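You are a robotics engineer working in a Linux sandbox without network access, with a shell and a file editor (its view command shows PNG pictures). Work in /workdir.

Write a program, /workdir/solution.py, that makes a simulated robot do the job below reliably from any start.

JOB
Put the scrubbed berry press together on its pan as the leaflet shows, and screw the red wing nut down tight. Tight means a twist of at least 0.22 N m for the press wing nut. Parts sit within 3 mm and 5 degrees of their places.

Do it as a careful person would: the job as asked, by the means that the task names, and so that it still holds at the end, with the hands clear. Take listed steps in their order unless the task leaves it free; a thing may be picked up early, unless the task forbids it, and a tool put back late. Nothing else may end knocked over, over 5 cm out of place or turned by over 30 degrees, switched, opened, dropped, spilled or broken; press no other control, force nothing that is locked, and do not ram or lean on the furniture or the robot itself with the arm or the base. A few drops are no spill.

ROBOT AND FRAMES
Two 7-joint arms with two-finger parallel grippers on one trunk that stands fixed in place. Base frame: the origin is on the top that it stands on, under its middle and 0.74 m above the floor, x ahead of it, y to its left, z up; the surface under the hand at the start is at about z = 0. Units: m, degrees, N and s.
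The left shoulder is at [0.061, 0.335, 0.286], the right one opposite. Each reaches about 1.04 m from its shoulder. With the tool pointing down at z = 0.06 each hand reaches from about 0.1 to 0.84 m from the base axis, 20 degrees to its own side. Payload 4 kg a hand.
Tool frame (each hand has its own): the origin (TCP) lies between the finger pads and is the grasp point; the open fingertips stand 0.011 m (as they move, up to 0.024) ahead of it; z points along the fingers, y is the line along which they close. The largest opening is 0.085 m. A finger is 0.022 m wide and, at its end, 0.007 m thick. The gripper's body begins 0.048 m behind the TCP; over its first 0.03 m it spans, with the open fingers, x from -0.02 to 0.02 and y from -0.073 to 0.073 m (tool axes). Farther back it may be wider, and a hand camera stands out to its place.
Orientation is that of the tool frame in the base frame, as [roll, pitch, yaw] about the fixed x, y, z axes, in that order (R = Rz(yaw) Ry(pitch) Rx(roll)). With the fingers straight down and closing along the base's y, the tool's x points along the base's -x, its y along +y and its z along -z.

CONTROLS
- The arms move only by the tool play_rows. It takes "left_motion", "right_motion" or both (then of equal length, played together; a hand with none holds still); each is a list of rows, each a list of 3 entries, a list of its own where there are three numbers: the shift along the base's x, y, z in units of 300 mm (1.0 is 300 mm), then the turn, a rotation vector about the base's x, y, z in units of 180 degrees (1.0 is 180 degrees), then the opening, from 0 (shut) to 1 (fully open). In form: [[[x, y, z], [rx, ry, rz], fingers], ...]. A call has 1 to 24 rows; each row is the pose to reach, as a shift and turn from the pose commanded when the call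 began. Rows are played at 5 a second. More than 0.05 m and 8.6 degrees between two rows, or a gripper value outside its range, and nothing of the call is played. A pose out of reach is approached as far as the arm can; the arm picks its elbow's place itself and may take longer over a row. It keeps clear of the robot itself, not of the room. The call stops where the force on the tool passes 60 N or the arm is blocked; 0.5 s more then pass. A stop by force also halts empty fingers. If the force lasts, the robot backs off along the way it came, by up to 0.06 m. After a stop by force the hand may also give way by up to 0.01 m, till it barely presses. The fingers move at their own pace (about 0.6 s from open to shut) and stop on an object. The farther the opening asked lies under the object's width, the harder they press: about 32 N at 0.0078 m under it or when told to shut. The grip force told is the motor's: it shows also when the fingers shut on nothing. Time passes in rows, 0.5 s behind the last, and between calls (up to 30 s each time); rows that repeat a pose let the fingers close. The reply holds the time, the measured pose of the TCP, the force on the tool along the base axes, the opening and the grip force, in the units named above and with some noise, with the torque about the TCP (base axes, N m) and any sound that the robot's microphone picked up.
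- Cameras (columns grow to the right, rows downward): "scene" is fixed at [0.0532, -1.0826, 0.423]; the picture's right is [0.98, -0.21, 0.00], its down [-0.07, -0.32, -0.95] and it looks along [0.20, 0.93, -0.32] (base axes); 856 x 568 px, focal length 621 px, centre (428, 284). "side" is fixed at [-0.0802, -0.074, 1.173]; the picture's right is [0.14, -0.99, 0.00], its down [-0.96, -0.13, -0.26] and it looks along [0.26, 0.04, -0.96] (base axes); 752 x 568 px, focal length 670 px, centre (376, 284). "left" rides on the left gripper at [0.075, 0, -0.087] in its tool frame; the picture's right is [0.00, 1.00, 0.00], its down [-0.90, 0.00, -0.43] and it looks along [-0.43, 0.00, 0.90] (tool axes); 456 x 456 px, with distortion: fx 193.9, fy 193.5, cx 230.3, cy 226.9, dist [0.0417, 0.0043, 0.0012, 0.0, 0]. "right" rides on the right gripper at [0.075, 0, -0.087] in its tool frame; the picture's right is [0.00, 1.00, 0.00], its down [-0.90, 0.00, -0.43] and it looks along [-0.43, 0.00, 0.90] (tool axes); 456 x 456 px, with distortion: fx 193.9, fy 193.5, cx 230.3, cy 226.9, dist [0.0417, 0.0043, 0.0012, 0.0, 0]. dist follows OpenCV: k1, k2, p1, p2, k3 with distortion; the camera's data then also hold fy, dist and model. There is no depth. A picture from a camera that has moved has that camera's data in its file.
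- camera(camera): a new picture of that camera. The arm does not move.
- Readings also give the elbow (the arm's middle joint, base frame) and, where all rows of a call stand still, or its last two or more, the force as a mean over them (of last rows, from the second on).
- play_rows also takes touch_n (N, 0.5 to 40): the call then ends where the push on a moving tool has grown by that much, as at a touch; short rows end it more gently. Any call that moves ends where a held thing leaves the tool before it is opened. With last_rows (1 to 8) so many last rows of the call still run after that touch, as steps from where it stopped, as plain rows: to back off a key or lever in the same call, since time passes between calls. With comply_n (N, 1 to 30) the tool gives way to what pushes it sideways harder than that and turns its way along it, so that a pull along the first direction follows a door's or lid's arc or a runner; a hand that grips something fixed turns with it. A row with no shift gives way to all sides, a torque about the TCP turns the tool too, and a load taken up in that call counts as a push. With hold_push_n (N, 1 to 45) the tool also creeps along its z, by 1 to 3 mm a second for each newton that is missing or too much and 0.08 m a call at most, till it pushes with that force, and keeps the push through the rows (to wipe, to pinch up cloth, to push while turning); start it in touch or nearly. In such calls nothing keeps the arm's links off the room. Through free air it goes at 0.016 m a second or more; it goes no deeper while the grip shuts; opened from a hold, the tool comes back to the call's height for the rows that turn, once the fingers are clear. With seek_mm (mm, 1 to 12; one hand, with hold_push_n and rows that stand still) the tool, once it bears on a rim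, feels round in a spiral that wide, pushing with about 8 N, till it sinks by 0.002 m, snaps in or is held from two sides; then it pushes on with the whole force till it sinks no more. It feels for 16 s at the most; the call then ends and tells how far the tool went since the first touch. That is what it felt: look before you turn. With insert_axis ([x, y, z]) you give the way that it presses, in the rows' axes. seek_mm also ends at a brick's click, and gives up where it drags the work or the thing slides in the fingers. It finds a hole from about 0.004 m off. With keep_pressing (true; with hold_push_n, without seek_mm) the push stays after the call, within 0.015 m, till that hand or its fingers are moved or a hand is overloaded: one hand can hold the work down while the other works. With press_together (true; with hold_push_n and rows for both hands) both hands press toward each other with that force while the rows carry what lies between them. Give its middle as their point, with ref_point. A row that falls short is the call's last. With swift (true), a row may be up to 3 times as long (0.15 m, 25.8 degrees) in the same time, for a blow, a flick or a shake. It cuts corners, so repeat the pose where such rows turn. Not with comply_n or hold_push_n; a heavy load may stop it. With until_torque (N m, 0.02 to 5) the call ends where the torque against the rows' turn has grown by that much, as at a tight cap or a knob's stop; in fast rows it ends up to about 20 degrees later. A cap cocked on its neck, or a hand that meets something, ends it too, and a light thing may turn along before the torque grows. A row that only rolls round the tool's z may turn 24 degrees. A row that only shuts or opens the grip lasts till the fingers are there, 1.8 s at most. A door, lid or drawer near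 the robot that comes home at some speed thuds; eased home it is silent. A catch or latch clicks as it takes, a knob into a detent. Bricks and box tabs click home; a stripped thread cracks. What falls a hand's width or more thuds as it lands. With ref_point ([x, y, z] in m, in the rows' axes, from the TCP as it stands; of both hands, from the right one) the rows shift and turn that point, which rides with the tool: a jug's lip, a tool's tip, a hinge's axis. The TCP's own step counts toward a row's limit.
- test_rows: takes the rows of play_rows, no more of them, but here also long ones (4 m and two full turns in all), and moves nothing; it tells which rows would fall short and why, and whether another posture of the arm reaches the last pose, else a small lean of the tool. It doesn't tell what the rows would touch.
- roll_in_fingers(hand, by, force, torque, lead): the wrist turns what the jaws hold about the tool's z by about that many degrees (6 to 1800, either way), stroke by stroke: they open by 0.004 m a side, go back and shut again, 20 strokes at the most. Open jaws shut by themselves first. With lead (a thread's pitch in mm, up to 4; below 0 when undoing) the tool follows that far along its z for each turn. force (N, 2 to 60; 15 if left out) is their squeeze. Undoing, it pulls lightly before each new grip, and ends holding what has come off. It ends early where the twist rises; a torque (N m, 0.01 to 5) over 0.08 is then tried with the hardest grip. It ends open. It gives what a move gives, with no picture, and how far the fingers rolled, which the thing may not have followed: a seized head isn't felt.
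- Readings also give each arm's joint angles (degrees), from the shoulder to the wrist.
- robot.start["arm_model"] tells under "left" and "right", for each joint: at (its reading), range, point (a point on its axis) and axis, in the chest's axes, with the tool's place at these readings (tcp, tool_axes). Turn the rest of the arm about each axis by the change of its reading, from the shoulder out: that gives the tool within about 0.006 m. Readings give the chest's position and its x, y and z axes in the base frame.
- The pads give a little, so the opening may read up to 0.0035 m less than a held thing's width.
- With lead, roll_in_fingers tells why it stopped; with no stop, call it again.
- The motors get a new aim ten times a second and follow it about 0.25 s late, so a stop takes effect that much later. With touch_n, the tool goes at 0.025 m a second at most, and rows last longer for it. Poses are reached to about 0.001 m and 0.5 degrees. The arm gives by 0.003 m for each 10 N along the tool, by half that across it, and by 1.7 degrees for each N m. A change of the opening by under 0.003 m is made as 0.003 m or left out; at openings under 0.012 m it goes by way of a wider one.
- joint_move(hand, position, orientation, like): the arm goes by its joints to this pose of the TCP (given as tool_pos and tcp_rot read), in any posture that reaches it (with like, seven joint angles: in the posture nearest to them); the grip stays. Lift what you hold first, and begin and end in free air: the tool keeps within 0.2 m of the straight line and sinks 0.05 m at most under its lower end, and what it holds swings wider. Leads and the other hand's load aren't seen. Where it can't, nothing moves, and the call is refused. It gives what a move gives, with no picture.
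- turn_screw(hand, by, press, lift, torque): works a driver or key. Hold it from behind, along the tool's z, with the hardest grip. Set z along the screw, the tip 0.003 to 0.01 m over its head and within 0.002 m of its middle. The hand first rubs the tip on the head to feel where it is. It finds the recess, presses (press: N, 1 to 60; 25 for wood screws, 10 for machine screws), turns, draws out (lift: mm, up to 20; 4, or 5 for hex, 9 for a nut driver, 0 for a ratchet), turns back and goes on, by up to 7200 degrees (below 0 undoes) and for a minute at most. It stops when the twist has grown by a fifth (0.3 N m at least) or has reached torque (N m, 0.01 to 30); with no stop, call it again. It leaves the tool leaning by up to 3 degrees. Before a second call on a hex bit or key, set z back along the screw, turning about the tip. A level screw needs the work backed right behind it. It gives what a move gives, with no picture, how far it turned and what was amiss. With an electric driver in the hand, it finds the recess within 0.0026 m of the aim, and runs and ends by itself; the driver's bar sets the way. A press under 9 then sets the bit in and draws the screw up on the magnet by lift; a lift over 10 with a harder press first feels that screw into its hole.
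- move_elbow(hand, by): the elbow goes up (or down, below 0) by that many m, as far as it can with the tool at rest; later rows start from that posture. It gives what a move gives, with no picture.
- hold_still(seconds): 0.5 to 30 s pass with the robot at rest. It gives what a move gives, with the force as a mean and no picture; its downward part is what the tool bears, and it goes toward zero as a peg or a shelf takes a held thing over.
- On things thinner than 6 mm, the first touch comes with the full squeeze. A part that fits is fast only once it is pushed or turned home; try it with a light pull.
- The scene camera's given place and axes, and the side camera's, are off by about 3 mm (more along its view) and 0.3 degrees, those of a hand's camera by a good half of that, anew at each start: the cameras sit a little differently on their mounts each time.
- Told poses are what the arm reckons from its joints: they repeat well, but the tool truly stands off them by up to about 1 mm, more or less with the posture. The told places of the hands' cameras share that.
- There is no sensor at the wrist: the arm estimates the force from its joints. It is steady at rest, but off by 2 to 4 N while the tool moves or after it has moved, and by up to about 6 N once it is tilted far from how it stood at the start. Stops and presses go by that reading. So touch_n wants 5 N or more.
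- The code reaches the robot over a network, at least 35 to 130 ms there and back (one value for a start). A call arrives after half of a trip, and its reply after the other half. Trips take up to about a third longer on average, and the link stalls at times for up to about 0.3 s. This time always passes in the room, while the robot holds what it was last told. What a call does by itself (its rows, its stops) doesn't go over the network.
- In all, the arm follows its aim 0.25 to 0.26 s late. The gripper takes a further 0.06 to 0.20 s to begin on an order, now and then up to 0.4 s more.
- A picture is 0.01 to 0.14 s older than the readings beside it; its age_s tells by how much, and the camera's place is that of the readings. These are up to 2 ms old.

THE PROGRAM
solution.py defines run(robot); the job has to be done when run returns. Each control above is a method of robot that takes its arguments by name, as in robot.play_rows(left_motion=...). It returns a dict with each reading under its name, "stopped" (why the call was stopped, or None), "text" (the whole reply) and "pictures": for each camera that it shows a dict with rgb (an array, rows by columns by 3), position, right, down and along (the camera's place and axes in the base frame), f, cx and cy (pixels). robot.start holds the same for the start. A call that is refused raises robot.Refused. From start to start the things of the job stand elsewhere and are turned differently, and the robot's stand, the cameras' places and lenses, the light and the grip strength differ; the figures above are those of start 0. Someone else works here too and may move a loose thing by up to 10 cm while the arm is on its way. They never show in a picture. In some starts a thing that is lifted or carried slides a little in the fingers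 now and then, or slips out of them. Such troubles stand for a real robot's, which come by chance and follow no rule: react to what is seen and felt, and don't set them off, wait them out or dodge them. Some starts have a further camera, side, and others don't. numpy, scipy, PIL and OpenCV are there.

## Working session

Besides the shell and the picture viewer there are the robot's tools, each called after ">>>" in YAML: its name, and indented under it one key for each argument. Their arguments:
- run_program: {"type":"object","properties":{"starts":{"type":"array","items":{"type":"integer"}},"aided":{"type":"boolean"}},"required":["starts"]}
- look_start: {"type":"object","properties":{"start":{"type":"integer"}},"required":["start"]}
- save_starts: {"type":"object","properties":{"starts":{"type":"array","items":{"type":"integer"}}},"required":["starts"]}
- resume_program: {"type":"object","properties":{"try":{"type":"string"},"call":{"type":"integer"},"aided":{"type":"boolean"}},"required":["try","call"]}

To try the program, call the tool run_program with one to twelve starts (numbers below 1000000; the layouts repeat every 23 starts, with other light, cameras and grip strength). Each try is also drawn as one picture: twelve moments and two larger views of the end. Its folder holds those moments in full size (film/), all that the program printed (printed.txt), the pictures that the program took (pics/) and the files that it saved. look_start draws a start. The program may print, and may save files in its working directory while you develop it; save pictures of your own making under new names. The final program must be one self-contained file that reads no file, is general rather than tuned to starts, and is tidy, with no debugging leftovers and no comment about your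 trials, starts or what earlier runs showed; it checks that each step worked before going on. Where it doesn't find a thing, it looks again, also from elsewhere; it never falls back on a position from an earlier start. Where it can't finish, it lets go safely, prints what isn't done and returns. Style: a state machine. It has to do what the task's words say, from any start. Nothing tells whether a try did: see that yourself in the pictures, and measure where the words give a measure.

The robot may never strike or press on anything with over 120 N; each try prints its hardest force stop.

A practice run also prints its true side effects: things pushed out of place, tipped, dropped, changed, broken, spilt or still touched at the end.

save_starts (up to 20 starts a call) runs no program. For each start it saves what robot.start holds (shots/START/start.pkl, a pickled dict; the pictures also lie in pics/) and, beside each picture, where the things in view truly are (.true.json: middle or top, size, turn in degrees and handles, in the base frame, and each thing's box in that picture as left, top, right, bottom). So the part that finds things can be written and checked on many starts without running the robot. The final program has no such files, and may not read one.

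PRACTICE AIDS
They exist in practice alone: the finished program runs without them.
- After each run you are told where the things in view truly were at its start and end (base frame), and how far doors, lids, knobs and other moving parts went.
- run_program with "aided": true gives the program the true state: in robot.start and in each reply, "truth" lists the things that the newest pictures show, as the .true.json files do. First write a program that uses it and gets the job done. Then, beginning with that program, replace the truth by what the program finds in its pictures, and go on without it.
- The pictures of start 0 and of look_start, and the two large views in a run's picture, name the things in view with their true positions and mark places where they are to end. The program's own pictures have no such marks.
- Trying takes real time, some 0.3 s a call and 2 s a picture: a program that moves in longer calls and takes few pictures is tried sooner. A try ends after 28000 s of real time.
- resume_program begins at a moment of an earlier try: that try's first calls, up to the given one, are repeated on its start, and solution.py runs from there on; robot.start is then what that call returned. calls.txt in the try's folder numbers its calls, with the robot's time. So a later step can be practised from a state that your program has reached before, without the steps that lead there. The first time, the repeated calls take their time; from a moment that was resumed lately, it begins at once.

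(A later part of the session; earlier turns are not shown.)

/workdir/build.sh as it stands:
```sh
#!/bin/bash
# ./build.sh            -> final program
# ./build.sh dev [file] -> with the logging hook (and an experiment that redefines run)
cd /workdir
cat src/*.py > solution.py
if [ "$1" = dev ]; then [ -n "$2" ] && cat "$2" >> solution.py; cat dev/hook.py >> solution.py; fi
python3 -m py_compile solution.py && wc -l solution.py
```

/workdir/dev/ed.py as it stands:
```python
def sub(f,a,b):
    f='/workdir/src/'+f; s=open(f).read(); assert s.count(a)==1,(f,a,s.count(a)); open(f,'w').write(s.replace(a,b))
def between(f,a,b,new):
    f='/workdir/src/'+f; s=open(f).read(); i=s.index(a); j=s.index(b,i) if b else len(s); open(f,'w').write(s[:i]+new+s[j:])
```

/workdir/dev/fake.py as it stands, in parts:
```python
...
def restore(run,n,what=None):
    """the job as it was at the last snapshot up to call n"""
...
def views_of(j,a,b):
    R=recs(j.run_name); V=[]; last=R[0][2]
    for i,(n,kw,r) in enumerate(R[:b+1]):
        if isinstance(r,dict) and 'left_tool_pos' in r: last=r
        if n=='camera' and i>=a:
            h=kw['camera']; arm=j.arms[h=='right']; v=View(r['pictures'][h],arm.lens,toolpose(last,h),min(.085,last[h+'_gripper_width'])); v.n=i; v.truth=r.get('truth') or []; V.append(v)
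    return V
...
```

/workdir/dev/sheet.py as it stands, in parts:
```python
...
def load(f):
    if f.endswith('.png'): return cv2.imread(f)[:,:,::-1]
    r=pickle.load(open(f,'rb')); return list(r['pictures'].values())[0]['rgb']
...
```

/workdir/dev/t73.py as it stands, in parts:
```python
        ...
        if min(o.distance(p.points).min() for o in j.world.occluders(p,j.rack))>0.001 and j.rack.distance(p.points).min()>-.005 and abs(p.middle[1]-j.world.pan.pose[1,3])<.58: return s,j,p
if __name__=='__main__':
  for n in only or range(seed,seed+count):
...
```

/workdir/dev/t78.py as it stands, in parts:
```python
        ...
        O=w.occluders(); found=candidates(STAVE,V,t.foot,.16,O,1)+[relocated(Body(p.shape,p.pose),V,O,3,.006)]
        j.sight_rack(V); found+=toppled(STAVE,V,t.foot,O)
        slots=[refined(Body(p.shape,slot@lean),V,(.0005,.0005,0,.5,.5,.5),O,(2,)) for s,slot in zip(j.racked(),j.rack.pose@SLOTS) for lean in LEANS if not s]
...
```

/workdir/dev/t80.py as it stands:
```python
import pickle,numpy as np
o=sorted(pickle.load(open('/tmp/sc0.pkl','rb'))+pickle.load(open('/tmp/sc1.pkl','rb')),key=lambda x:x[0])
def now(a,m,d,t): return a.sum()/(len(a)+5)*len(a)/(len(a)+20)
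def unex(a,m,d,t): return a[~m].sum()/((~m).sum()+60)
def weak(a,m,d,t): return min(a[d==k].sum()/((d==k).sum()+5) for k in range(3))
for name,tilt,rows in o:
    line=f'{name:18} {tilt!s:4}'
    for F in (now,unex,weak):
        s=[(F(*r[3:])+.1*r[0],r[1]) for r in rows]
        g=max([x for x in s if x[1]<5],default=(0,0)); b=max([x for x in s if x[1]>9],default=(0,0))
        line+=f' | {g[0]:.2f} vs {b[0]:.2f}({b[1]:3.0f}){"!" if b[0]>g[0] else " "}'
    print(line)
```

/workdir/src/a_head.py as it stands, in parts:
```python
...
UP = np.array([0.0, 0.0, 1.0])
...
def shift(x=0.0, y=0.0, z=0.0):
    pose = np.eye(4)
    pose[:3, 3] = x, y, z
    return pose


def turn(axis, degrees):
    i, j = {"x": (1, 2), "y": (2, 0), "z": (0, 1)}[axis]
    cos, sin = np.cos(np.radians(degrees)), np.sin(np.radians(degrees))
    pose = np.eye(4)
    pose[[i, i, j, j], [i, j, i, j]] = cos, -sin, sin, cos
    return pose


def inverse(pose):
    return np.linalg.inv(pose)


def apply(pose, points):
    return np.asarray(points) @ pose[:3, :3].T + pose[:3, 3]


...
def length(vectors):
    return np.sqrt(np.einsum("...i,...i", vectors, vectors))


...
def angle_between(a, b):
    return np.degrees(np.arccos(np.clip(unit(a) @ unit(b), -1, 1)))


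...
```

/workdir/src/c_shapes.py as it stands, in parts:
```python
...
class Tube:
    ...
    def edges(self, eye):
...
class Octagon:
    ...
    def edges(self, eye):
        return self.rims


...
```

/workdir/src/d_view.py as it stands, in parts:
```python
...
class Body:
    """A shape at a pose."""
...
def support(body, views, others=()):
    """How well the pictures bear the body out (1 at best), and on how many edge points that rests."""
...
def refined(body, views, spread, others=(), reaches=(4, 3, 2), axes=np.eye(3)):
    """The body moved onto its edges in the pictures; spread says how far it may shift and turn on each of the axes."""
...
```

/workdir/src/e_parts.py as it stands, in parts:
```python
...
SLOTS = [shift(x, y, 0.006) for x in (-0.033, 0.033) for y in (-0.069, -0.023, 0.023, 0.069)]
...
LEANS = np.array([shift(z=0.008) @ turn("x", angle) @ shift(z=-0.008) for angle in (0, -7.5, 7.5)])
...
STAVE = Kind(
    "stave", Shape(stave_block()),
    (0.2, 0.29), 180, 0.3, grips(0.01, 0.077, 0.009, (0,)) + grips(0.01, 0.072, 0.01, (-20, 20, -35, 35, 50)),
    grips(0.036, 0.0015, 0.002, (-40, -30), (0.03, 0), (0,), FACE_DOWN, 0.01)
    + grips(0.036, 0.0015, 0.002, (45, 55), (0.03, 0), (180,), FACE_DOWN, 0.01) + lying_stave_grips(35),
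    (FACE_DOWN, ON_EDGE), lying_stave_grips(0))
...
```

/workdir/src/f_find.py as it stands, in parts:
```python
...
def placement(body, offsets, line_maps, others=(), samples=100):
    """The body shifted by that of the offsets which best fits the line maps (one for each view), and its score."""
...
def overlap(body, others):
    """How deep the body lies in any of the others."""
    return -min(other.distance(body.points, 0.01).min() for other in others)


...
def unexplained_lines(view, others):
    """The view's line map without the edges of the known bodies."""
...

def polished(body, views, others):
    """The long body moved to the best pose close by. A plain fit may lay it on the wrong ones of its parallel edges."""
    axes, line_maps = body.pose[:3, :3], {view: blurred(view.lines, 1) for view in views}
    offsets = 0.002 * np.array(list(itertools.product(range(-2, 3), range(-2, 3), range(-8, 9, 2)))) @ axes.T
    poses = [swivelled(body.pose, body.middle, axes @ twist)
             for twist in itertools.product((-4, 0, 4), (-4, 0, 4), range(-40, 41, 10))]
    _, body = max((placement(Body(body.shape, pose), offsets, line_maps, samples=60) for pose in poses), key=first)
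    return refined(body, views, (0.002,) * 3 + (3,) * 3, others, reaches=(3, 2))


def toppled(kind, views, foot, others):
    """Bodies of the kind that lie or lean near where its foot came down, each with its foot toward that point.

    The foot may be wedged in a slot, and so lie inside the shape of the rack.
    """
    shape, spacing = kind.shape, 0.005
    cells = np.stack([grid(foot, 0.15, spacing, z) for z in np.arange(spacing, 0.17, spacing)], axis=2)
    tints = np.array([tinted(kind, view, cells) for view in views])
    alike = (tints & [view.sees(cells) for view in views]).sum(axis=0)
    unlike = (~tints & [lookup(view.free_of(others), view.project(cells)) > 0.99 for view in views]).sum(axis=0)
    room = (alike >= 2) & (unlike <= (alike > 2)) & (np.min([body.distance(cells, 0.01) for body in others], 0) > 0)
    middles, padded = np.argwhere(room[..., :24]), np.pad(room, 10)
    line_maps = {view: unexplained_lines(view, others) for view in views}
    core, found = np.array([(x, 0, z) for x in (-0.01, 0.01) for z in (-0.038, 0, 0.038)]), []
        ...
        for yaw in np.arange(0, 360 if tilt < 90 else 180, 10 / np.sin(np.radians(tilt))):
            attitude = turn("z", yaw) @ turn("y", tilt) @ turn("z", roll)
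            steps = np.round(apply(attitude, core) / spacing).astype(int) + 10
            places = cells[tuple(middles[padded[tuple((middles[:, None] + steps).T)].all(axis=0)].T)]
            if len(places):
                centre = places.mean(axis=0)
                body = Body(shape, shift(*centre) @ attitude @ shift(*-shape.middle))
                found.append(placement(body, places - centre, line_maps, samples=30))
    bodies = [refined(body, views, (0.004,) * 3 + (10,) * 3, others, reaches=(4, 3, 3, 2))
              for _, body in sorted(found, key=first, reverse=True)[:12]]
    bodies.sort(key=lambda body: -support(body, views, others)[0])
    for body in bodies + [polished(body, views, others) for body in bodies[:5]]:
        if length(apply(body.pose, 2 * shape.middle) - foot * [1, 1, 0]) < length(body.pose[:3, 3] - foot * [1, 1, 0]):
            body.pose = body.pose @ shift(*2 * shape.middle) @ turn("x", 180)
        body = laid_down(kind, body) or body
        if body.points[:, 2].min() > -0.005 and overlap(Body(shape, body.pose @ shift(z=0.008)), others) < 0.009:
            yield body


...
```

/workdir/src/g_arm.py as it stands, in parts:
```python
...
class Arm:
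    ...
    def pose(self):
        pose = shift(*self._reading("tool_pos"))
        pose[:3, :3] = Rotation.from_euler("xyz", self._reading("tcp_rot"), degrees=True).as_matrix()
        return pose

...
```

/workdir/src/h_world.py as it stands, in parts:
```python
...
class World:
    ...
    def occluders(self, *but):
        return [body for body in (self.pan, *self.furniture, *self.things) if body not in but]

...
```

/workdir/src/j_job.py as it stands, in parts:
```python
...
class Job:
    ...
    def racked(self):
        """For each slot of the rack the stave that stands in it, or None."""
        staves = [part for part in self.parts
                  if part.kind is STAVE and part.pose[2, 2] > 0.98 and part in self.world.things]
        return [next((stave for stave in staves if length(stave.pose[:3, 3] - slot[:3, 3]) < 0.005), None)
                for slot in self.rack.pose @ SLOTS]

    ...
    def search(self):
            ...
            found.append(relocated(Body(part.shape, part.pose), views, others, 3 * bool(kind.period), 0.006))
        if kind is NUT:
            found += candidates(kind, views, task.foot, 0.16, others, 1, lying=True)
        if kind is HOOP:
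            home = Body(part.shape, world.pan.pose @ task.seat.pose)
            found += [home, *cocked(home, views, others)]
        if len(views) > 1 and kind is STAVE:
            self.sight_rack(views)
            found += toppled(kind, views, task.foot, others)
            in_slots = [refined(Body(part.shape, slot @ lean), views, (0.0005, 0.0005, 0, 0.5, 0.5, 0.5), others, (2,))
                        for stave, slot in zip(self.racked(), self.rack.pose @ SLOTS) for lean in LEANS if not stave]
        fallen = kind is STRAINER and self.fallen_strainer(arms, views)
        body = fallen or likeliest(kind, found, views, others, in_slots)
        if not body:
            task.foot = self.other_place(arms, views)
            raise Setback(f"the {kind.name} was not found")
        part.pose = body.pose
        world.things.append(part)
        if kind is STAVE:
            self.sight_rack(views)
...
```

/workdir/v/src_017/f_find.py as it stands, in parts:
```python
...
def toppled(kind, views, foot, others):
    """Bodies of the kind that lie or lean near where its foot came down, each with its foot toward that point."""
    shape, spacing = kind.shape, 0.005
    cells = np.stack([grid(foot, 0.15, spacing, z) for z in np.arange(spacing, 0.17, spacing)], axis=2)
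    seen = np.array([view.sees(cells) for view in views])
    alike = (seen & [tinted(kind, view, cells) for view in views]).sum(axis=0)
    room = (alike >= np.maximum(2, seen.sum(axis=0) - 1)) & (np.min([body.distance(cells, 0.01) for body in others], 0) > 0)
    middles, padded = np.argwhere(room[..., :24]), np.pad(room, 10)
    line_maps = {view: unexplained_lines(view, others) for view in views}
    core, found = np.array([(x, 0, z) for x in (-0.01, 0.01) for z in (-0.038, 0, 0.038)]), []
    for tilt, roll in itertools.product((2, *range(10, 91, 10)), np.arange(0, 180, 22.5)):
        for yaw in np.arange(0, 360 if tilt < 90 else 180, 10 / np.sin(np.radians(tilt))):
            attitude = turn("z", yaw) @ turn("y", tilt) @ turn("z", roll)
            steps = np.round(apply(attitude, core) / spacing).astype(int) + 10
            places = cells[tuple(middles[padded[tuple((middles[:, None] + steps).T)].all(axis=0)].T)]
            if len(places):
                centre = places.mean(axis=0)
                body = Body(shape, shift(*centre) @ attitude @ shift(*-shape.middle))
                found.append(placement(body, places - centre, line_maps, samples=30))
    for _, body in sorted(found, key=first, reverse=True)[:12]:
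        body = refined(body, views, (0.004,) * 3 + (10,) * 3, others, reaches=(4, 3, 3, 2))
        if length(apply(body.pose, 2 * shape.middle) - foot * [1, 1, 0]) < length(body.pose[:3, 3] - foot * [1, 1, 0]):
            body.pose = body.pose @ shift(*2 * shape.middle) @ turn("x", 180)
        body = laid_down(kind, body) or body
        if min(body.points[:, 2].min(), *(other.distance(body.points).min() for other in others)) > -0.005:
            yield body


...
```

```bash
cd /workdir/dev; cat > t81.py <<'E'
"""edgewise family"""
from fake import *
def edgewise(slot,views,others):
    offsets=0.002*np.array(list(itertools.product(range(-8,9),(-1,0,1),range(15))))@slot[:3,:3].T
    line_maps={view:unexplained_lines(view,others) for view in views}
    poses=[slot@lean@turn('y',a) for lean in LEANS for a in range(-45,46,3)]
    S=sorted((placement(Body(STAVE.shape,pose),offsets,line_maps,others,60) for pose in poses),key=first,reverse=True)
    return [refined(b,views,(0.002,)*3+(3,)*3,others,reaches=(3,2)) for _,b in S[:3]]
if __name__=='__main__':
  for name in sys.argv[1:]:
    c=pickle.load(open(f'cand/028_start{name}.pkl' if name[0]!='0' else f'cand/{name}.pkl','rb')); j=restore(c['run'],c['n'],'search'); V=views_of(j,c['n']+1,c['end'])[:4]; p=j.task.part
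    j.rack.pose=c['rack']
    for q,T in zip(j.parts,c['parts']): q.pose=T
    if p in j.world.things: j.world.things.remove(p)
    O=j.world.occluders(p); t0=time.time()
    slot=min(j.rack.pose@SLOTS,key=lambda s:length((s[:3,3]-j.task.foot)[:2])); tr=c['truth']
    B=edgewise(slot,V,O)
    old=max((Body(STAVE.shape,T) for T in c['found']),key=lambda b:support(b,V,O)[0])
    f=lambda b:(round(float(support(b,V,O)[0]),2),round(float(1e3*length(b.middle-tr['centre']))),round(angle_between(b.pose[:3,2],UP)))
    print(name,'true tilt',tr['tilt'],(1e3*apply(inverse(slot),tr['centre'])).round(),'new',[f(b) for b in B],'old',f(old),round(time.time()-t0),flush=True)
E
(OMP_NUM_THREADS=1 python3 t81.py 46@246 54@396 56@225 51@289 51@472 51@423 & OMP_NUM_THREADS=1 python3 t81.py 026_start46@291 53@327 57@254 55@416 42@434 55@368; wait)
```

```text
46@246 true tilt 33 [-20.   0.  49.] new [(0.58, 1, 33), (0.58, 1, 33), (0.58, 1, 32)] old (0.57, 70, 89) 7
026_start46@291 true tilt 19 [13. -4. 54.] new [(0.55, 1, 19), (0.55, 1, 19), (0.55, 1, 19)] old (0.55, 1, 19) 8
53@327 true tilt 14 [-9. -0. 52.] new [(0.65, 0, 14), (0.65, 0, 14), (0.65, 0, 14)] old (0.65, 0, 14) 7
54@396 true tilt 38 [17. -1. 48.] new [(0.72, 0, 38), (0.72, 0, 38), (0.72, 0, 38)] old (0.48, 12, 66) 8
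56@225 true tilt 37 [17.  1. 48.] new [(0.75, 2, 38), (0.57, 17, 43), (0.75, 2, 38)] old (0.66, 7, 36) 8
57@254 true tilt 12 [ 9. -1. 51.] new [(0.59, 2, 13), (0.59, 2, 13), (0.59, 2, 13)] old (0.59, 2, 13) 8
51@289 true tilt 11 [ 6.  2. 51.] new [(0.62, 2, 11), (0.62, 2, 11), (0.62, 2, 11)] old (0.38, 45, 85) 7
55@416 true tilt 7 [ 0.  5. 48.] new [(0.55, 25, 1), (0.72, 1, 7), (0.55, 25, 1)] old (0.54, 5, 0) 8
51@472 true tilt 43 [-20.  -1.  47.] new [(0.82, 2, 42), (0.82, 2, 42), (0.82, 2, 42)] old (0.69, 3, 49) 8
42@434 true tilt 90 [ -6. -47.  21.] new [(0.29, 58, 48), (0.26, 60, 43), (0.23, 60, 42)] old (0.74, 1, 90) 7
51@423 true tilt 0 [-2.  1. 48.] new [(0.53, 2, 0), (0.43, 17, 1), (0.44, 21, 1)] old (0.57, 87, 81) 7
55@368 true tilt 90 [-20.  35.  21.] new [(0.22, 45, 20), (0.15, 69, 2), (0.14, 57, 15)] old (0.76, 0, 90) 9
```

```bash
cd /workdir/dev; python3 - <<'E'
from ed import *
between('f_find.py','def polished(','def toppled(','''def wedged(slot, views, others):
    """The likeliest ways for a stave to stand askew in the slot, tilted toward one of its edges."""
    offsets = 0.002 * np.array(list(itertools.product(range(-8, 9), (-1, 0, 1), range(15)))) @ slot[:3, :3].T
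    line_maps = {view: unexplained_lines(view, others) for view in views}
    found = [placement(Body(STAVE.shape, slot @ lean @ turn("y", angle)), offsets, line_maps, others, samples=60)
             for lean in LEANS for angle in range(-48, 49, 3)]
    return [refined(body, views, (0.002,) * 3 + (3,) * 3, others, reaches=(3, 2))
            for _, body in sorted(found, key=first, reverse=True)[:3]]


''')
sub('f_find.py','''    """Bodies of the kind that lie or lean near where its foot came down, each with its foot toward that point.

    The foot may be wedged in a slot, and so lie inside the shape of the rack.
    """
''','''    """Bodies of the kind that lie or lean near where its foot came down, each with its foot toward that point."""
''')
between('f_find.py','    bodies = [refined(body, views, (0.004,) * 3 + (10,)','        if length(apply(body.pose, 2 * shape','''    for _, body in sorted(found, key=first, reverse=True)[:12]:
        body = refined(body, views, (0.004,) * 3 + (10,) * 3, others, reaches=(4, 3, 3, 2))
''')
sub('f_find.py','overlap(Body(shape, body.pose @ shift(z=0.008)), others) < 0.009','overlap(body, others) < 0.0055')
sub('j_job.py','''            found += toppled(kind, views, task.foot, others)
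            in_slots = [refined(Body(part.shape, slot @ lean), views, (0.0005, 0.0005, 0, 0.5, 0.5, 0.5), others, (2,))
                        for stave, slot in zip(self.racked(), self.rack.pose @ SLOTS) for lean in LEANS if not stave]
''','''            empty = [slot for stave, slot in zip(self.racked(), self.rack.pose @ SLOTS) if not stave]
            found += toppled(kind, views, task.foot, others)
            found += [body for slot in empty if length((slot[:3, 3] - task.foot)[:2]) < 0.03
                      for body in wedged(slot, views, others)]
            in_slots = [refined(Body(part.shape, slot @ lean), views, (0.0005, 0.0005, 0, 0.5, 0.5, 0.5), others, (2,))
                        for slot in empty for lean in LEANS]
''')
E
mv cand cand0; sed -i 's/found+=toppled(STAVE,V,t.foot,O)/found+=toppled(STAVE,V,t.foot,O); found+=[b for s,slot in zip(j.racked(),j.rack.pose@SLOTS) if not s and length((slot[:3,3]-t.foot)[:2])<.03 for b in wedged(slot,V,O)]/' t78.py; sed -i 's/for d in sorted(glob.glob(.\/workdir\/runs\/0\[12\]\*.))/for d in sorted(glob.glob("\/workdir\/runs\/02[368]*"))/' t78.py
(OMP_NUM_THREADS=1 python3 t78.py 0 & OMP_NUM_THREADS=1 python3 t78.py 1; wait; OMP_NUM_THREADS=1 python3 t79.py 0 & OMP_NUM_THREADS=1 python3 t79.py 1; wait); python3 t80.py | cut -c1-68
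```

```text
Still running in the background as job /tmp/bash_jobs.1000/2e6cd724c3d4 (pid 6742).
```

```bash
cat /tmp/bash_jobs.1000/2e6cd724c3d4/stdout /tmp/bash_jobs.1000/2e6cd724c3d4/stderr
```

```text
023_start0@427     0    | 0.56 vs 0.48( 87)  | 0.53 vs 0.27( 87)  | 
023_start8@431     0    | 0.55 vs 0.40( 78)  | 0.52 vs 0.35( 78)  | 
023_start8@503     0    | 0.71 vs 0.33(152)  | 0.64 vs 0.22(187)  | 
026_start37@362    0    | 0.62 vs 0.44( 83)  | 0.58 vs 0.32( 81)  | 
026_start42@231    0    | 0.58 vs 0.33( 38)  | 0.55 vs 0.33( 38)  | 
026_start42@250    0    | 0.67 vs 0.44( 19)  | 0.65 vs 0.42( 19)  | 
026_start46@291    19   | 0.53 vs 0.39( 11)  | 0.48 vs 0.37( 11)  | 
028_start37@219    108  | 0.83 vs 0.21( 51)  | 0.78 vs 0.17( 51)  | 
028_start37@328    104  | 0.74 vs 0.57( 11)  | 0.69 vs 0.53( 11)  | 
028_start42@298    0    | 0.67 vs 0.53( 13)  | 0.62 vs 0.46( 13)  | 
028_start42@434    90   | 0.71 vs 0.43( 84)  | 0.66 vs 0.33( 84)  | 
028_start42@511    90   | 0.86 vs 0.41(148)  | 0.79 vs 0.31(148)  | 
028_start46@246    33   | 0.56 vs 0.48( 65)  | 0.52 vs 0.40( 19)  | 
028_start49@328    90   | 0.85 vs 0.26(145)  | 0.78 vs 0.19(145)  | 
028_start49@350    90   | 0.83 vs 0.31(157)  | 0.77 vs 0.25(121)  | 
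028_start49@371    115  | 0.76 vs 0.58(  9)  | 0.71 vs 0.55(  9)  | 
028_start50@211    101  | 0.84 vs 0.40( 68)  | 0.79 vs 0.35( 68)  | 
028_start50@350    104  | 0.76 vs 0.31(114)  | 0.72 vs 0.27( 47)  | 
028_start50@471    90   | 0.81 vs 0.13( 56)  | 0.75 vs 0.12( 56)  | 
028_start51@216    105  | 0.87 vs 0.40( 41)  | 0.81 vs 0.38( 42)  | 
028_start51@289    11   | 0.59 vs 0.37( 45)  | 0.57 vs 0.30( 10)  | 
028_start51@423    0    | 0.59 vs 0.54( 87)  | 0.55 vs 0.39( 87)  | 
028_start51@472    43   | 0.79 vs 0.42( 12)  | 0.74 vs 0.39( 12)  | 
028_start51@608    0    | 0.72 vs 0.35(113)  | 0.68 vs 0.31(113)  | 
028_start52@275    102  | 0.82 vs 0.38( 83)  | 0.77 vs 0.33( 83)  | 
028_start52@351    108  | 0.71 vs 0.37(141)  | 0.66 vs 0.29(141)  | 
028_start53@306    90   | 0.82 vs 0.36(177)  | 0.75 vs 0.28(174)  | 
028_start53@327    14   | 0.63 vs 0.34( 12)  | 0.59 vs 0.30( 12)  | 
028_start54@396    38   | 0.69 vs 0.46( 19)  | 0.64 vs 0.44( 19)  | 
028_start54@523    99   | 0.84 vs 0.29(109)  | 0.78 vs 0.24(109)  | 
028_start55@368    90   | 0.73 vs 0.30( 83)  | 0.67 vs 0.23( 83)  | 
028_start55@416    7    | 0.79 vs 0.53( 25)  | 0.73 vs 0.48( 25)  | 
028_start56@225    37   | 0.72 vs 0.55( 16)  | 0.66 vs 0.52( 16)  | 
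028_start56@325    90   | 0.82 vs 0.34(178)  | 0.75 vs 0.27(178)  | 
028_start57@254    12   | 0.56 vs 0.51( 91)  | 0.54 vs 0.46( 91)  | 
028_start57@303    112  | 0.73 vs 0.38( 31)  | 0.68 vs 0.35( 31)  | 
028_start57@508    90   | 0.84 vs 0.33(215)  | 0.78 vs 0.25(215)  | 
```

```bash
cd /workdir/dev; cat > t82.py <<'E'
from fake import *
for f in sorted(glob.glob('cand/*.pkl'))[int(sys.argv[1])::2]:
    c=pickle.load(open(f,'rb')); j=restore(c['run'],c['n'],'search'); V=views_of(j,c['n']+1,c['end'])[:4]; p=j.task.part
    j.rack.pose=c['rack']
    for q,T in zip(j.parts,c['parts']): q.pose=T
    O=j.world.occluders(p); L={v:unexplained_lines(v,O) for v in V}; tr=c['truth']
    B=[Body(STAVE.shape,T) for T in c['found'] if T[2,2]<.7]
    S=[(placement(b,np.zeros((1,3)),L,O)[0],support(b,V,O)[0],1e3*length(b.middle-tr['centre'])) for b in B]
    g=max([s for s in S if s[2]<5],default=None); b=max([s for s in S if s[2]>25 and s[1]>.45],default=None)
    print(f[5:-4],'true %.2f'%g[0] if g else '','FALSE %.2f (%.2f)'%b[:2] if b else '')
E
(OMP_NUM_THREADS=1 python3 t82.py 0 & OMP_NUM_THREADS=1 python3 t82.py 1; wait) | grep -E "true|FALSE" | sed 's/^0.._start//' | tr '\n' ';'
```

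```text
37@219 true 0.59 ;42@511 true 0.68 ;49@328 true 0.68 ;49@371 true 0.55 ;50@350 true 0.59 ;51@216 true 0.66 ;51@423  FALSE 0.38 (0.57);52@351 true 0.52 ;54@523 true 0.61 ;56@325 true 0.64 ;57@303 true 0.55 ;0@427  FALSE 0.25 (0.51);37@328 true 0.56 ;42@434 true 0.51 ;46@246  FALSE 0.24 (0.50);49@350 true 0.68 ;50@211 true 0.63 ;50@471 true 0.65 ;51@472 true 0.30 ;52@275 true 0.62 ;53@306 true 0.68 ;55@368 true 0.49 ;56@225  FALSE 0.41 (0.55);57@254  FALSE 0.44 (0.55);57@508 true 0.67 ;
```

```bash
cd /workdir; ./build.sh dev dev/x5.py; awk 'length>120' src/*.py; python3 -m pyflakes src/*.py 2>/dev/null | head -3; df -h /workdir | tail -1
```

```text
2255 solution.py
/dev/vda        252G  9.1G   73G  12% /
```

>>> run_program:
  starts: [46,49,52,53,55,56,58,59,60,61]
  aided: true

```text
start 46: the program ran to its end; ended at 1108 s after 536 calls; force stops 0; side effects: none; picture: runs/029_start46/film.png
truly, at the start (base frame, m): outlet strainer middle [0.116, -0.115, 0.018], turned -11.0 degrees; drain plate middle [0.23, -0.389, 0.01], turned -20.0 degrees; wooden press plate middle [0.192, -0.564, 0.015], turned 39.0 degrees; spacer block middle [0.468, -0.235, 0.011], turned -9.0 degrees; spacer block middle [0.437, -0.318, 0.011], turned -116.0 degrees; spacer block middle [0.349, -0.556, 0.011], turned -2.0 degrees; thrust collar middle [0.143, -0.203, 0.005], turned 23.0 degrees; oak stave middle [0.197, 0.141, 0.054], turned -98.0 degrees; oak stave middle [0.243, 0.135, 0.054], turned -98.0 degrees; oak stave middle [0.288, 0.128, 0.054], turned -98.0 degrees; oak stave middle [0.334, 0.122, 0.054], turned -98.0 degrees; oak stave middle [0.188, 0.075, 0.054], turned -98.0 degrees; oak stave middle [0.234, 0.069, 0.054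], turned -98.0 degrees; oak stave middle [0.279, 0.063, 0.054], turned -98.0 degrees; oak stave middle [0.325, 0.057, 0.054], turned -98.0 degrees; basket hoop middle [0.286, 0.307, 0.022], turned -79.0 degrees
truly, at the end (base frame, m): outlet strainer middle [0.116, -0.115, 0.018], turned -11.0 degrees; drain plate middle [0.23, -0.389, 0.01], turned -20.0 degrees; wooden press plate middle [0.192, -0.564, 0.015], turned 39.0 degrees; spacer block middle [0.468, -0.235, 0.011], turned -9.0 degrees; spacer block middle [0.437, -0.318, 0.011], turned -116.0 degrees; spacer block middle [0.349, -0.556, 0.011], turned -2.0 degrees; thrust collar middle [0.143, -0.203, 0.005], turned 23.0 degrees; oak stave middle [0.275, -0.085, 0.103], turned -135.0 degrees; oak stave middle [0.355, -0.086, 0.103], turned 135.0 degrees; oak stave middle [0.371, -0.126, 0.103], turned -90.0 degrees; oak stave middle [0.355, -0.165, 0.103], turned -135.0 degrees; oak stave middle [0.315, -0.069, 0.103], turned 180.0 degrees; oak stave middle [0.315, -0.181, 0.103], turned -180.0 degrees; oak stave middle [0.275, -0.165, 0.103], turned -45.0 degrees; oak stave middle [0.259, -0.126, 0.103], turned -90.0 degrees; basket hoop middle [0.286, 0.307, 0.022], turned -79.0 degrees

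start 49: the program ran to its end; ended at 1100 s after 418 calls; force stops 0; side effects: none; picture: runs/029_start49/film.png
truly, at the start (base frame, m): outlet strainer middle [0.439, -0.308, 0.018], turned 55.0 degrees; drain plate middle [0.152, -0.012, 0.01], turned 16.0 degrees; wooden press plate middle [0.274, -0.279, 0.015], turned 176.0 degrees; spacer block middle [0.447, -0.162, 0.011], turned -21.0 degrees; spacer block middle [0.104, -0.127, 0.011], turned 95.0 degrees; spacer block middle [0.345, -0.518, 0.011], turned -53.0 degrees; thrust collar middle [0.194, -0.165, 0.005], turned 70.0 degrees; oak stave middle [0.327, 0.184, 0.054], turned -76.0 degrees; oak stave middle [0.372, 0.195, 0.054], turned -76.0 degrees; oak stave middle [0.417, 0.205, 0.054], turned -76.0 degrees; oak stave middle [0.461, 0.216, 0.054], turned -76.0 degrees; oak stave middle [0.343, 0.12, 0.054], turned -76.0 degrees; oak stave middle [0.387, 0.13, 0.054], turned -76.0 degrees; oak stave middle [0.432, 0.141, 0.054], turned -76.0 degrees; oak stave middle [0.477, 0.152, 0.054], turned -76.0 degrees; basket hoop middle [0.31, 0.385, 0.022], turned -127.0 degrees
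truly, at the end (base frame, m): outlet strainer middle [0.439, -0.308, 0.018], turned 55.0 degrees; drain plate middle [0.152, -0.012, 0.01], turned 16.0 degrees; wooden press plate middle [0.274, -0.279, 0.015], turned 176.0 degrees; spacer block middle [0.447, -0.162, 0.011], turned -21.0 degrees; spacer block middle [0.104, -0.127, 0.011], turned 95.0 degrees; spacer block middle [0.345, -0.518, 0.011], turned -53.0 degrees; thrust collar middle [0.194, -0.165, 0.005], turned 70.0 degrees; oak stave middle [0.323, 0.211, 0.054], turned -69.0 degrees; oak stave middle [0.366, 0.227, 0.054], turned -69.0 degrees; oak stave middle [0.408, 0.032, 0.018], turned 10.0 degrees; oak stave middle [0.36, 0.1, 0.048], turned 105.0 degrees; oak stave middle [0.266, 0.089, 0.005], turned 131.0 degrees; oak stave middle [0.259, -0.075, 0.103], turned -90.0 degrees; oak stave middle [0.431, 0.182, 0.054], turned -69.0 degrees; oak stave middle [0.475, 0.198, 0.054], turned -70.0 degrees; basket hoop middle [0.31, 0.385, 0.022], turned -127.0 degrees

start 52: the program ran to its end; ended at 1260 s after 539 calls; force stops 0; side effects: none; picture: runs/029_start52/film.png
truly, at the start (base frame, m): outlet strainer middle [0.043, -0.17, 0.018], turned 40.0 degrees; drain plate middle [0.276, -0.125, 0.01], turned -162.0 degrees; wooden press plate middle [0.224, -0.327, 0.015], turned 99.0 degrees; spacer block middle [0.07, 0.077, 0.011], turned -79.0 degrees; spacer block middle [0.333, -0.341, 0.011], turned 44.0 degrees; spacer block middle [0.441, -0.108, 0.011], turned -7.0 degrees; thrust collar middle [0.411, -0.269, 0.005], turned 8.0 degrees; oak stave middle [0.17, 0.283, 0.054], turned -84.0 degrees; oak stave middle [0.216, 0.288, 0.054], turned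 -84.0 degrees; oak stave middle [0.262, 0.293, 0.054], turned -84.0 degrees; oak stave middle [0.308, 0.298, 0.054], turned -84.0 degrees; oak stave middle [0.178, 0.217, 0.054], turned -84.0 degrees; oak stave middle [0.223, 0.222, 0.054], turned -84.0 degrees; oak stave middle [0.269, 0.227, 0.054], turned -84.0 degrees; oak stave middle [0.315, 0.232, 0.054], turned -84.0 degrees; basket hoop middle [0.334, 0.444, 0.022], turned 57.0 degrees
truly, at the end (base frame, m): outlet strainer middle [0.043, -0.17, 0.018], turned 40.0 degrees; drain plate middle [0.276, -0.125, 0.01], turned -162.0 degrees; wooden press plate middle [0.224, -0.327, 0.015], turned 99.0 degrees; spacer block middle [0.07, 0.077, 0.011], turned -79.0 degrees; spacer block middle [0.333, -0.341, 0.011], turned 44.0 degrees; spacer block middle [0.441, -0.108, 0.011], turned -7.0 degrees; thrust collar middle [0.411, -0.269, 0.005], turned 8.0 degrees; oak stave middle [0.275, 0.114, 0.103], turned -135.0 degrees; oak stave middle [0.315, 0.131, 0.103], turned 180.0 degrees; oak stave middle [0.355, 0.115, 0.103], turned -45.0 degrees; oak stave middle [0.315, 0.018, 0.103], turned 180.0 degrees; oak stave middle [0.354, 0.035, 0.103], turned 45.0 degrees; oak stave middle [0.259, 0.075, 0.103], turned -90.0 degrees; oak stave middle [0.275, 0.035, 0.103], turned 135.0 degrees; oak stave middle [0.371, 0.075, 0.103], turned 90.0 degrees; basket hoop middle [0.334, 0.444, 0.022], turned 57.0 degrees

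start 53: the program ran to its end; ended at 950 s after 490 calls; force stops 0; side effects: none; picture: runs/029_start53/film.png
truly, at the start (base frame, m): outlet strainer middle [0.279, -0.235, 0.018], turned 163.0 degrees; drain plate middle [0.139, -0.195, 0.01], turned -56.0 degrees; wooden press plate middle [0.141, -0.473, 0.015], turned 91.0 degrees; spacer block middle [0.154, 0.072, 0.011], turned -96.0 degrees; spacer block middle [0.443, -0.183, 0.011], turned -56.0 degrees; spacer block middle [0.464, -0.361, 0.011], turned -25.0 degrees; thrust collar middle [0.252, -0.313, 0.005], turned -139.0 degrees; oak stave middle [0.295, 0.123, 0.054], turned -83.0 degrees; oak stave middle [0.341, 0.129, 0.054], turned -83.0 degrees; oak stave middle [0.387, 0.134, 0.054], turned -83.0 degrees; oak stave middle [0.432, 0.14, 0.054], turned -83.0 degrees; oak stave middle [0.303, 0.058, 0.054], turned -83.0 degrees; oak stave middle [0.349, 0.063, 0.054], turned -83.0 degrees; oak stave middle [0.395, 0.069, 0.054], turned -83.0 degrees; oak stave middle [0.44, 0.074, 0.054], turned -83.0 degrees; basket hoop middle [0.327, 0.388, 0.022], turned 71.0 degrees
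truly, at the end (base frame, m): outlet strainer middle [0.279, -0.235, 0.018], turned 163.0 degrees; drain plate middle [0.139, -0.195, 0.01], turned -56.0 degrees; wooden press plate middle [0.141, -0.473, 0.015], turned 91.0 degrees; spacer block middle [0.154, 0.072, 0.011], turned -96.0 degrees; spacer block middle [0.443, -0.183, 0.011], turned -56.0 degrees; spacer block middle [0.464, -0.361, 0.011], turned -25.0 degrees; thrust collar middle [0.252, -0.313, 0.005], turned -139.0 degrees; oak stave middle [0.315, -0.131, 0.103], turned 180.0 degrees; oak stave middle [0.355, -0.115, 0.103], turned -135.0 degrees; oak stave middle [0.276, -0.035, 0.103], turned 45.0 degrees; oak stave middle [0.354, -0.035, 0.103], turned -45.0 degrees; oak stave middle [0.371, -0.075, 0.103], turned -90.0 degrees; oak stave middle [0.259, -0.075, 0.103], turned -90.0 degrees; oak stave middle [0.275, -0.114, 0.103], turned -45.0 degrees; oak stave middle [0.315, -0.022, 0.103], turned 0.0 degrees; basket hoop middle [0.327, 0.388, 0.022], turned 71.0 degrees

start 55: the program ran to its end; ended at 750 s after 371 calls; force stops 0; side effects: none; picture: runs/029_start55/film.png
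truly, at the start (base frame, m): outlet strainer middle [0.295, -0.41, 0.018], turned 120.0 degrees; drain plate middle [0.278, -0.276, 0.01], turned -35.0 degrees; wooden press plate middle [0.589, -0.309, 0.015], turned 123.0 degrees; spacer block middle [0.471, -0.489, 0.011], turned -54.0 degrees; spacer block middle [0.139, -0.196, 0.011], turned -97.0 degrees; spacer block middle [0.304, -0.603, 0.011], turned 104.0 degrees; thrust collar middle [0.433, -0.209, 0.005], turned 96.0 degrees; oak stave middle [0.166, 0.128, 0.054], turned -73.0 degrees; oak stave middle [0.21, 0.141, 0.054], turned -73.0 degrees; oak stave middle [0.254, 0.155, 0.054], turned -73.0 degrees; oak stave middle [0.298, 0.168, 0.054], turned -73.0 degrees; oak stave middle [0.185, 0.065, 0.054], turned -73.0 degrees; oak stave middle [0.229, 0.078, 0.054], turned -73.0 degrees; oak stave middle [0.273, 0.091, 0.054], turned -73.0 degrees; oak stave middle [0.317, 0.105, 0.054], turned -73.0 degrees; basket hoop middle [0.363, 0.316, 0.022], turned 29.0 degrees
truly, at the end (base frame, m): outlet strainer middle [0.295, -0.41, 0.018], turned 120.0 degrees; drain plate middle [0.278, -0.276, 0.01], turned -35.0 degrees; wooden press plate middle [0.589, -0.309, 0.015], turned 123.0 degrees; spacer block middle [0.471, -0.489, 0.011], turned -54.0 degrees; spacer block middle [0.139, -0.196, 0.011], turned -97.0 degrees; spacer block middle [0.304, -0.603, 0.011], turned 104.0 degrees; thrust collar middle [0.433, -0.209, 0.005], turned 96.0 degrees; oak stave middle [0.355, -0.114, 0.103], turned -135.0 degrees; oak stave middle [0.251, 0.207, 0.005], turned -74.0 degrees; oak stave middle [0.354, -0.035, 0.103], turned 135.0 degrees; oak stave middle [0.275, -0.115, 0.103], turned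 -45.0 degrees; oak stave middle [0.315, -0.131, 0.103], turned 180.0 degrees; oak stave middle [0.259, -0.075, 0.103], turned -90.0 degrees; oak stave middle [0.371, -0.075, 0.103], turned 90.0 degrees; oak stave middle [0.315, -0.019, 0.103], turned 180.0 degrees; basket hoop middle [0.363, 0.316, 0.022], turned 29.0 degrees

start 56: the program ran to its end; ended at 965 s after 469 calls; force stops 0; side effects: none; picture: runs/029_start56/film.png
truly, at the start (base frame, m): outlet strainer middle [0.147, 0.054, 0.018], turned 105.0 degrees; drain plate middle [0.172, -0.156, 0.01], turned 8.0 degrees; wooden press plate middle [0.241, -0.555, 0.015], turned 115.0 degrees; spacer block middle [0.547, -0.33, 0.011], turned 154.0 degrees; spacer block middle [0.297, -0.365, 0.011], turned -140.0 degrees; spacer block middle [0.188, -0.379, 0.011], turned -70.0 degrees; thrust collar middle [0.43, -0.474, 0.005], turned 125.0 degrees; oak stave middle [0.174, 0.215, 0.054], turned -91.0 degrees; oak stave middle [0.22, 0.214, 0.054], turned -91.0 degrees; oak stave middle [0.266, 0.213, 0.054], turned -91.0 degrees; oak stave middle [0.312, 0.212, 0.054], turned -91.0 degrees; oak stave middle [0.173, 0.149, 0.054], turned -91.0 degrees; oak stave middle [0.219, 0.148, 0.054], turned -91.0 degrees; oak stave middle [0.265, 0.147, 0.054], turned -91.0 degrees; oak stave middle [0.311, 0.146, 0.054], turned -91.0 degrees; basket hoop middle [0.403, 0.333, 0.022], turned 87.0 degrees
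truly, at the end (base frame, m): outlet strainer middle [0.147, 0.054, 0.018], turned 105.0 degrees; drain plate middle [0.172, -0.156, 0.01], turned 8.0 degrees; wooden press plate middle [0.241, -0.555, 0.015], turned 115.0 degrees; spacer block middle [0.547, -0.33, 0.011], turned 154.0 degrees; spacer block middle [0.297, -0.365, 0.011], turned -140.0 degrees; spacer block middle [0.188, -0.379, 0.011], turned -70.0 degrees; thrust collar middle [0.43, -0.474, 0.005], turned 125.0 degrees; oak stave middle [0.355, -0.115, 0.103], turned -135.0 degrees; oak stave middle [0.315, -0.131, 0.103], turned 0.0 degrees; oak stave middle [0.315, -0.019, 0.103], turned 180.0 degrees; oak stave middle [0.275, -0.036, 0.103], turned 45.0 degrees; oak stave middle [0.371, -0.075, 0.103], turned -90.0 degrees; oak stave middle [0.354, -0.035, 0.103], turned -45.0 degrees; oak stave middle [0.275, -0.115, 0.103], turned -45.0 degrees; oak stave middle [0.259, -0.075, 0.103], turned -90.0 degrees; basket hoop middle [0.403, 0.333, 0.022], turned 87.0 degrees

start 58: the program ran to its end; ended at 1731 s after 1112 calls; force stops 0; side effects: none; picture: runs/029_start58/film.png
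truly, at the start (base frame, m): outlet strainer middle [0.17, -0.156, 0.018], turned -106.0 degrees; drain plate middle [0.341, -0.305, 0.01], turned 123.0 degrees; wooden press plate middle [0.245, -0.466, 0.015], turned 77.0 degrees; spacer block middle [0.441, -0.115, 0.011], turned 179.0 degrees; spacer block middle [0.1, -0.043, 0.011], turned 57.0 degrees; spacer block middle [0.219, -0.307, 0.011], turned -22.0 degrees; thrust collar middle [0.521, -0.474, 0.005], turned 132.0 degrees; oak stave middle [0.263, 0.222, 0.054], turned -117.0 degrees; oak stave middle [0.304, 0.201, 0.054], turned -117.0 degrees; oak stave middle [0.345, 0.18, 0.054], turned -117.0 degrees; oak stave middle [0.386, 0.16, 0.054], turned -117.0 degrees; oak stave middle [0.233, 0.163, 0.054], turned -117.0 degrees; oak stave middle [0.274, 0.142, 0.054], turned -117.0 degrees; oak stave middle [0.315, 0.121, 0.054], turned -117.0 degrees; oak stave middle [0.356, 0.101, 0.054], turned -117.0 degrees; basket hoop middle [0.271, 0.424, 0.022], turned 56.0 degrees
truly, at the end (base frame, m): outlet strainer middle [0.17, -0.156, 0.018], turned -106.0 degrees; drain plate middle [0.341, -0.305, 0.01], turned 123.0 degrees; wooden press plate middle [0.245, -0.466, 0.015], turned 77.0 degrees; spacer block middle [0.441, -0.115, 0.011], turned 179.0 degrees; spacer block middle [0.1, -0.043, 0.011], turned 57.0 degrees; spacer block middle [0.219, -0.307, 0.011], turned -22.0 degrees; thrust collar middle [0.521, -0.474, 0.005], turned 132.0 degrees; oak stave middle [0.379, -0.463, 0.005], turned 150.0 degrees; oak stave middle [0.315, -0.081, 0.103], turned 180.0 degrees; oak stave middle [0.275, -0.065, 0.103], turned -45.0 degrees; oak stave middle [0.259, -0.025, 0.103], turned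 -90.0 degrees; oak stave middle [0.355, -0.064, 0.103], turned -135.0 degrees; oak stave middle [0.371, -0.025, 0.103], turned -90.0 degrees; oak stave middle [0.354, 0.015, 0.103], turned 135.0 degrees; oak stave middle [0.315, 0.031, 0.103], turned 180.0 degrees; basket hoop middle [0.271, 0.424, 0.022], turned 56.0 degrees

start 59: the program ran to its end; ended at 1038 s after 526 calls; force stops 0; side effects: none; picture: runs/029_start59/film.png
truly, at the start (base frame, m): outlet strainer middle [0.306, -0.182, 0.018], turned 107.0 degrees; drain plate middle [0.112, -0.042, 0.01], turned 174.0 degrees; wooden press plate middle [0.45, -0.373, 0.015], turned 157.0 degrees; spacer block middle [0.444, -0.016, 0.011], turned -30.0 degrees; spacer block middle [0.365, -0.251, 0.011], turned 69.0 degrees; spacer block middle [0.535, -0.183, 0.011], turned -177.0 degrees; thrust collar middle [0.459, -0.172, 0.005], turned -4.0 degrees; oak stave middle [0.222, 0.337, 0.054], turned -99.0 degrees; oak stave middle [0.267, 0.33, 0.054], turned -99.0 degrees; oak stave middle [0.312, 0.322, 0.054], turned -99.0 degrees; oak stave middle [0.358, 0.315, 0.054], turned -99.0 degrees; oak stave middle [0.211, 0.272, 0.054], turned -99.0 degrees; oak stave middle [0.257, 0.265, 0.054], turned -99.0 degrees; oak stave middle [0.302, 0.257, 0.054], turned -99.0 degrees; oak stave middle [0.347, 0.25, 0.054], turned -99.0 degrees; basket hoop middle [0.254, 0.488, 0.022], turned -21.0 degrees
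truly, at the end (base frame, m): outlet strainer middle [0.306, -0.182, 0.018], turned 107.0 degrees; drain plate middle [0.112, -0.042, 0.01], turned 174.0 degrees; wooden press plate middle [0.45, -0.373, 0.015], turned 157.0 degrees; spacer block middle [0.444, -0.016, 0.011], turned -30.0 degrees; spacer block middle [0.365, -0.251, 0.011], turned 69.0 degrees; spacer block middle [0.535, -0.183, 0.011], turned -177.0 degrees; thrust collar middle [0.459, -0.172, 0.005], turned -4.0 degrees; oak stave middle [0.355, 0.035, 0.103], turned -135.0 degrees; oak stave middle [0.371, 0.075, 0.103], turned -90.0 degrees; oak stave middle [0.355, 0.114, 0.103], turned -45.0 degrees; oak stave middle [0.316, 0.131, 0.103], turned 0.0 degrees; oak stave middle [0.259, 0.075, 0.103], turned -90.0 degrees; oak stave middle [0.275, 0.036, 0.103], turned -45.0 degrees; oak stave middle [0.275, 0.114, 0.103], turned -135.0 degrees; oak stave middle [0.315, 0.019, 0.103], turned 0.0 degrees; basket hoop middle [0.254, 0.488, 0.022], turned -21.0 degrees

start 60: the program ran to its end; ended at 1285 s after 497 calls; force stops 0; side effects: none; picture: runs/029_start60/film.png
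truly, at the start (base frame, m): outlet strainer middle [0.395, -0.217, 0.018], turned 74.0 degrees; drain plate middle [0.188, -0.225, 0.01], turned 135.0 degrees; wooden press plate middle [0.27, -0.452, 0.015], turned 104.0 degrees; spacer block middle [0.414, -0.289, 0.011], turned 3.0 degrees; spacer block middle [0.572, -0.279, 0.011], turned 18.0 degrees; spacer block middle [0.124, -0.078, 0.011], turned -95.0 degrees; thrust collar middle [0.374, -0.478, 0.005], turned 164.0 degrees; oak stave middle [0.106, 0.237, 0.054], turned -88.0 degrees; oak stave middle [0.152, 0.239, 0.054], turned -88.0 degrees; oak stave middle [0.198, 0.241, 0.054], turned -88.0 degrees; oak stave middle [0.244, 0.242, 0.054], turned -88.0 degrees; oak stave middle [0.109, 0.171, 0.054], turned -88.0 degrees; oak stave middle [0.155, 0.173, 0.054], turned -88.0 degrees; oak stave middle [0.201, 0.175, 0.054], turned -88.0 degrees; oak stave middle [0.247, 0.177, 0.054], turned -88.0 degrees; basket hoop middle [0.388, 0.412, 0.022], turned -146.0 degrees
truly, at the end (base frame, m): outlet strainer middle [0.395, -0.217, 0.018], turned 74.0 degrees; drain plate middle [0.188, -0.225, 0.01], turned 135.0 degrees; wooden press plate middle [0.27, -0.452, 0.015], turned 104.0 degrees; spacer block middle [0.414, -0.289, 0.011], turned 3.0 degrees; spacer block middle [0.572, -0.279, 0.011], turned 18.0 degrees; spacer block middle [0.124, -0.078, 0.011], turned -95.0 degrees; thrust collar middle [0.374, -0.478, 0.005], turned 164.0 degrees; oak stave middle [0.304, -0.065, 0.103], turned 45.0 degrees; oak stave middle [0.265, -0.081, 0.103], turned -1.0 degrees; oak stave middle [0.209, -0.025, 0.103], turned -90.0 degrees; oak stave middle [0.225, -0.064, 0.103], turned -45.0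 degrees; oak stave middle [0.321, -0.026, 0.103], turned -90.0 degrees; oak stave middle [0.302, 0.012, 0.103], turned -45.0 degrees; oak stave middle [0.28, 0.034, 0.105], turned 0.0 degrees; oak stave middle [0.375, 0.176, 0.005], turned 95.0 degrees; basket hoop middle [0.388, 0.412, 0.022], turned -146.0 degrees

start 61: the program ran to its end; ended at 1177 s after 552 calls; force stops 0; side effects: none; picture: runs/029_start61/film.png
truly, at the start (base frame, m): outlet strainer middle [0.172, 0.132, 0.018], turned 106.0 degrees; drain plate middle [0.15, -0.033, 0.01], turned 68.0 degrees; wooden press plate middle [0.195, -0.405, 0.015], turned 110.0 degrees; spacer block middle [0.146, -0.216, 0.011], turned -114.0 degrees; spacer block middle [0.369, -0.501, 0.011], turned -122.0 degrees; spacer block middle [0.468, -0.287, 0.011], turned 143.0 degrees; thrust collar middle [0.363, -0.23, 0.005], turned -7.0 degrees; oak stave middle [0.248, 0.247, 0.054], turned -91.0 degrees; oak stave middle [0.294, 0.246, 0.054], turned -91.0 degrees; oak stave middle [0.34, 0.245, 0.054], turned -91.0 degrees; oak stave middle [0.386, 0.243, 0.054], turned -91.0 degrees; oak stave middle [0.246, 0.181, 0.054], turned -91.0 degrees; oak stave middle [0.292, 0.18, 0.054], turned -91.0 degrees; oak stave middle [0.338, 0.179, 0.054], turned -91.0 degrees; oak stave middle [0.384, 0.177, 0.054], turned -91.0 degrees; basket hoop middle [0.266, 0.441, 0.022], turned 92.0 degrees
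truly, at the end (base frame, m): outlet strainer middle [0.172, 0.132, 0.018], turned 106.0 degrees; drain plate middle [0.15, -0.033, 0.01], turned 68.0 degrees; wooden press plate middle [0.195, -0.405, 0.015], turned 110.0 degrees; spacer block middle [0.146, -0.216, 0.011], turned -114.0 degrees; spacer block middle [0.369, -0.501, 0.011], turned -122.0 degrees; spacer block middle [0.468, -0.287, 0.011], turned 143.0 degrees; thrust collar middle [0.363, -0.23, 0.005], turned -7.0 degrees; oak stave middle [0.275, -0.064, 0.103], turned -45.0 degrees; oak stave middle [0.315, -0.081, 0.103], turned -1.0 degrees; oak stave middle [0.315, 0.031, 0.103], turned 180.0 degrees; oak stave middle [0.276, 0.015, 0.103], turned 45.0 degrees; oak stave middle [0.355, -0.065, 0.103], turned -136.0 degrees; oak stave middle [0.355, 0.014, 0.103], turned 135.0 degrees; oak stave middle [0.371, -0.025, 0.103], turned 90.0 degrees; oak stave middle [0.259, -0.025, 0.103], turned -90.0 degrees; basket hoop middle [0.266, 0.441, 0.022], turned 92.0 degrees
```

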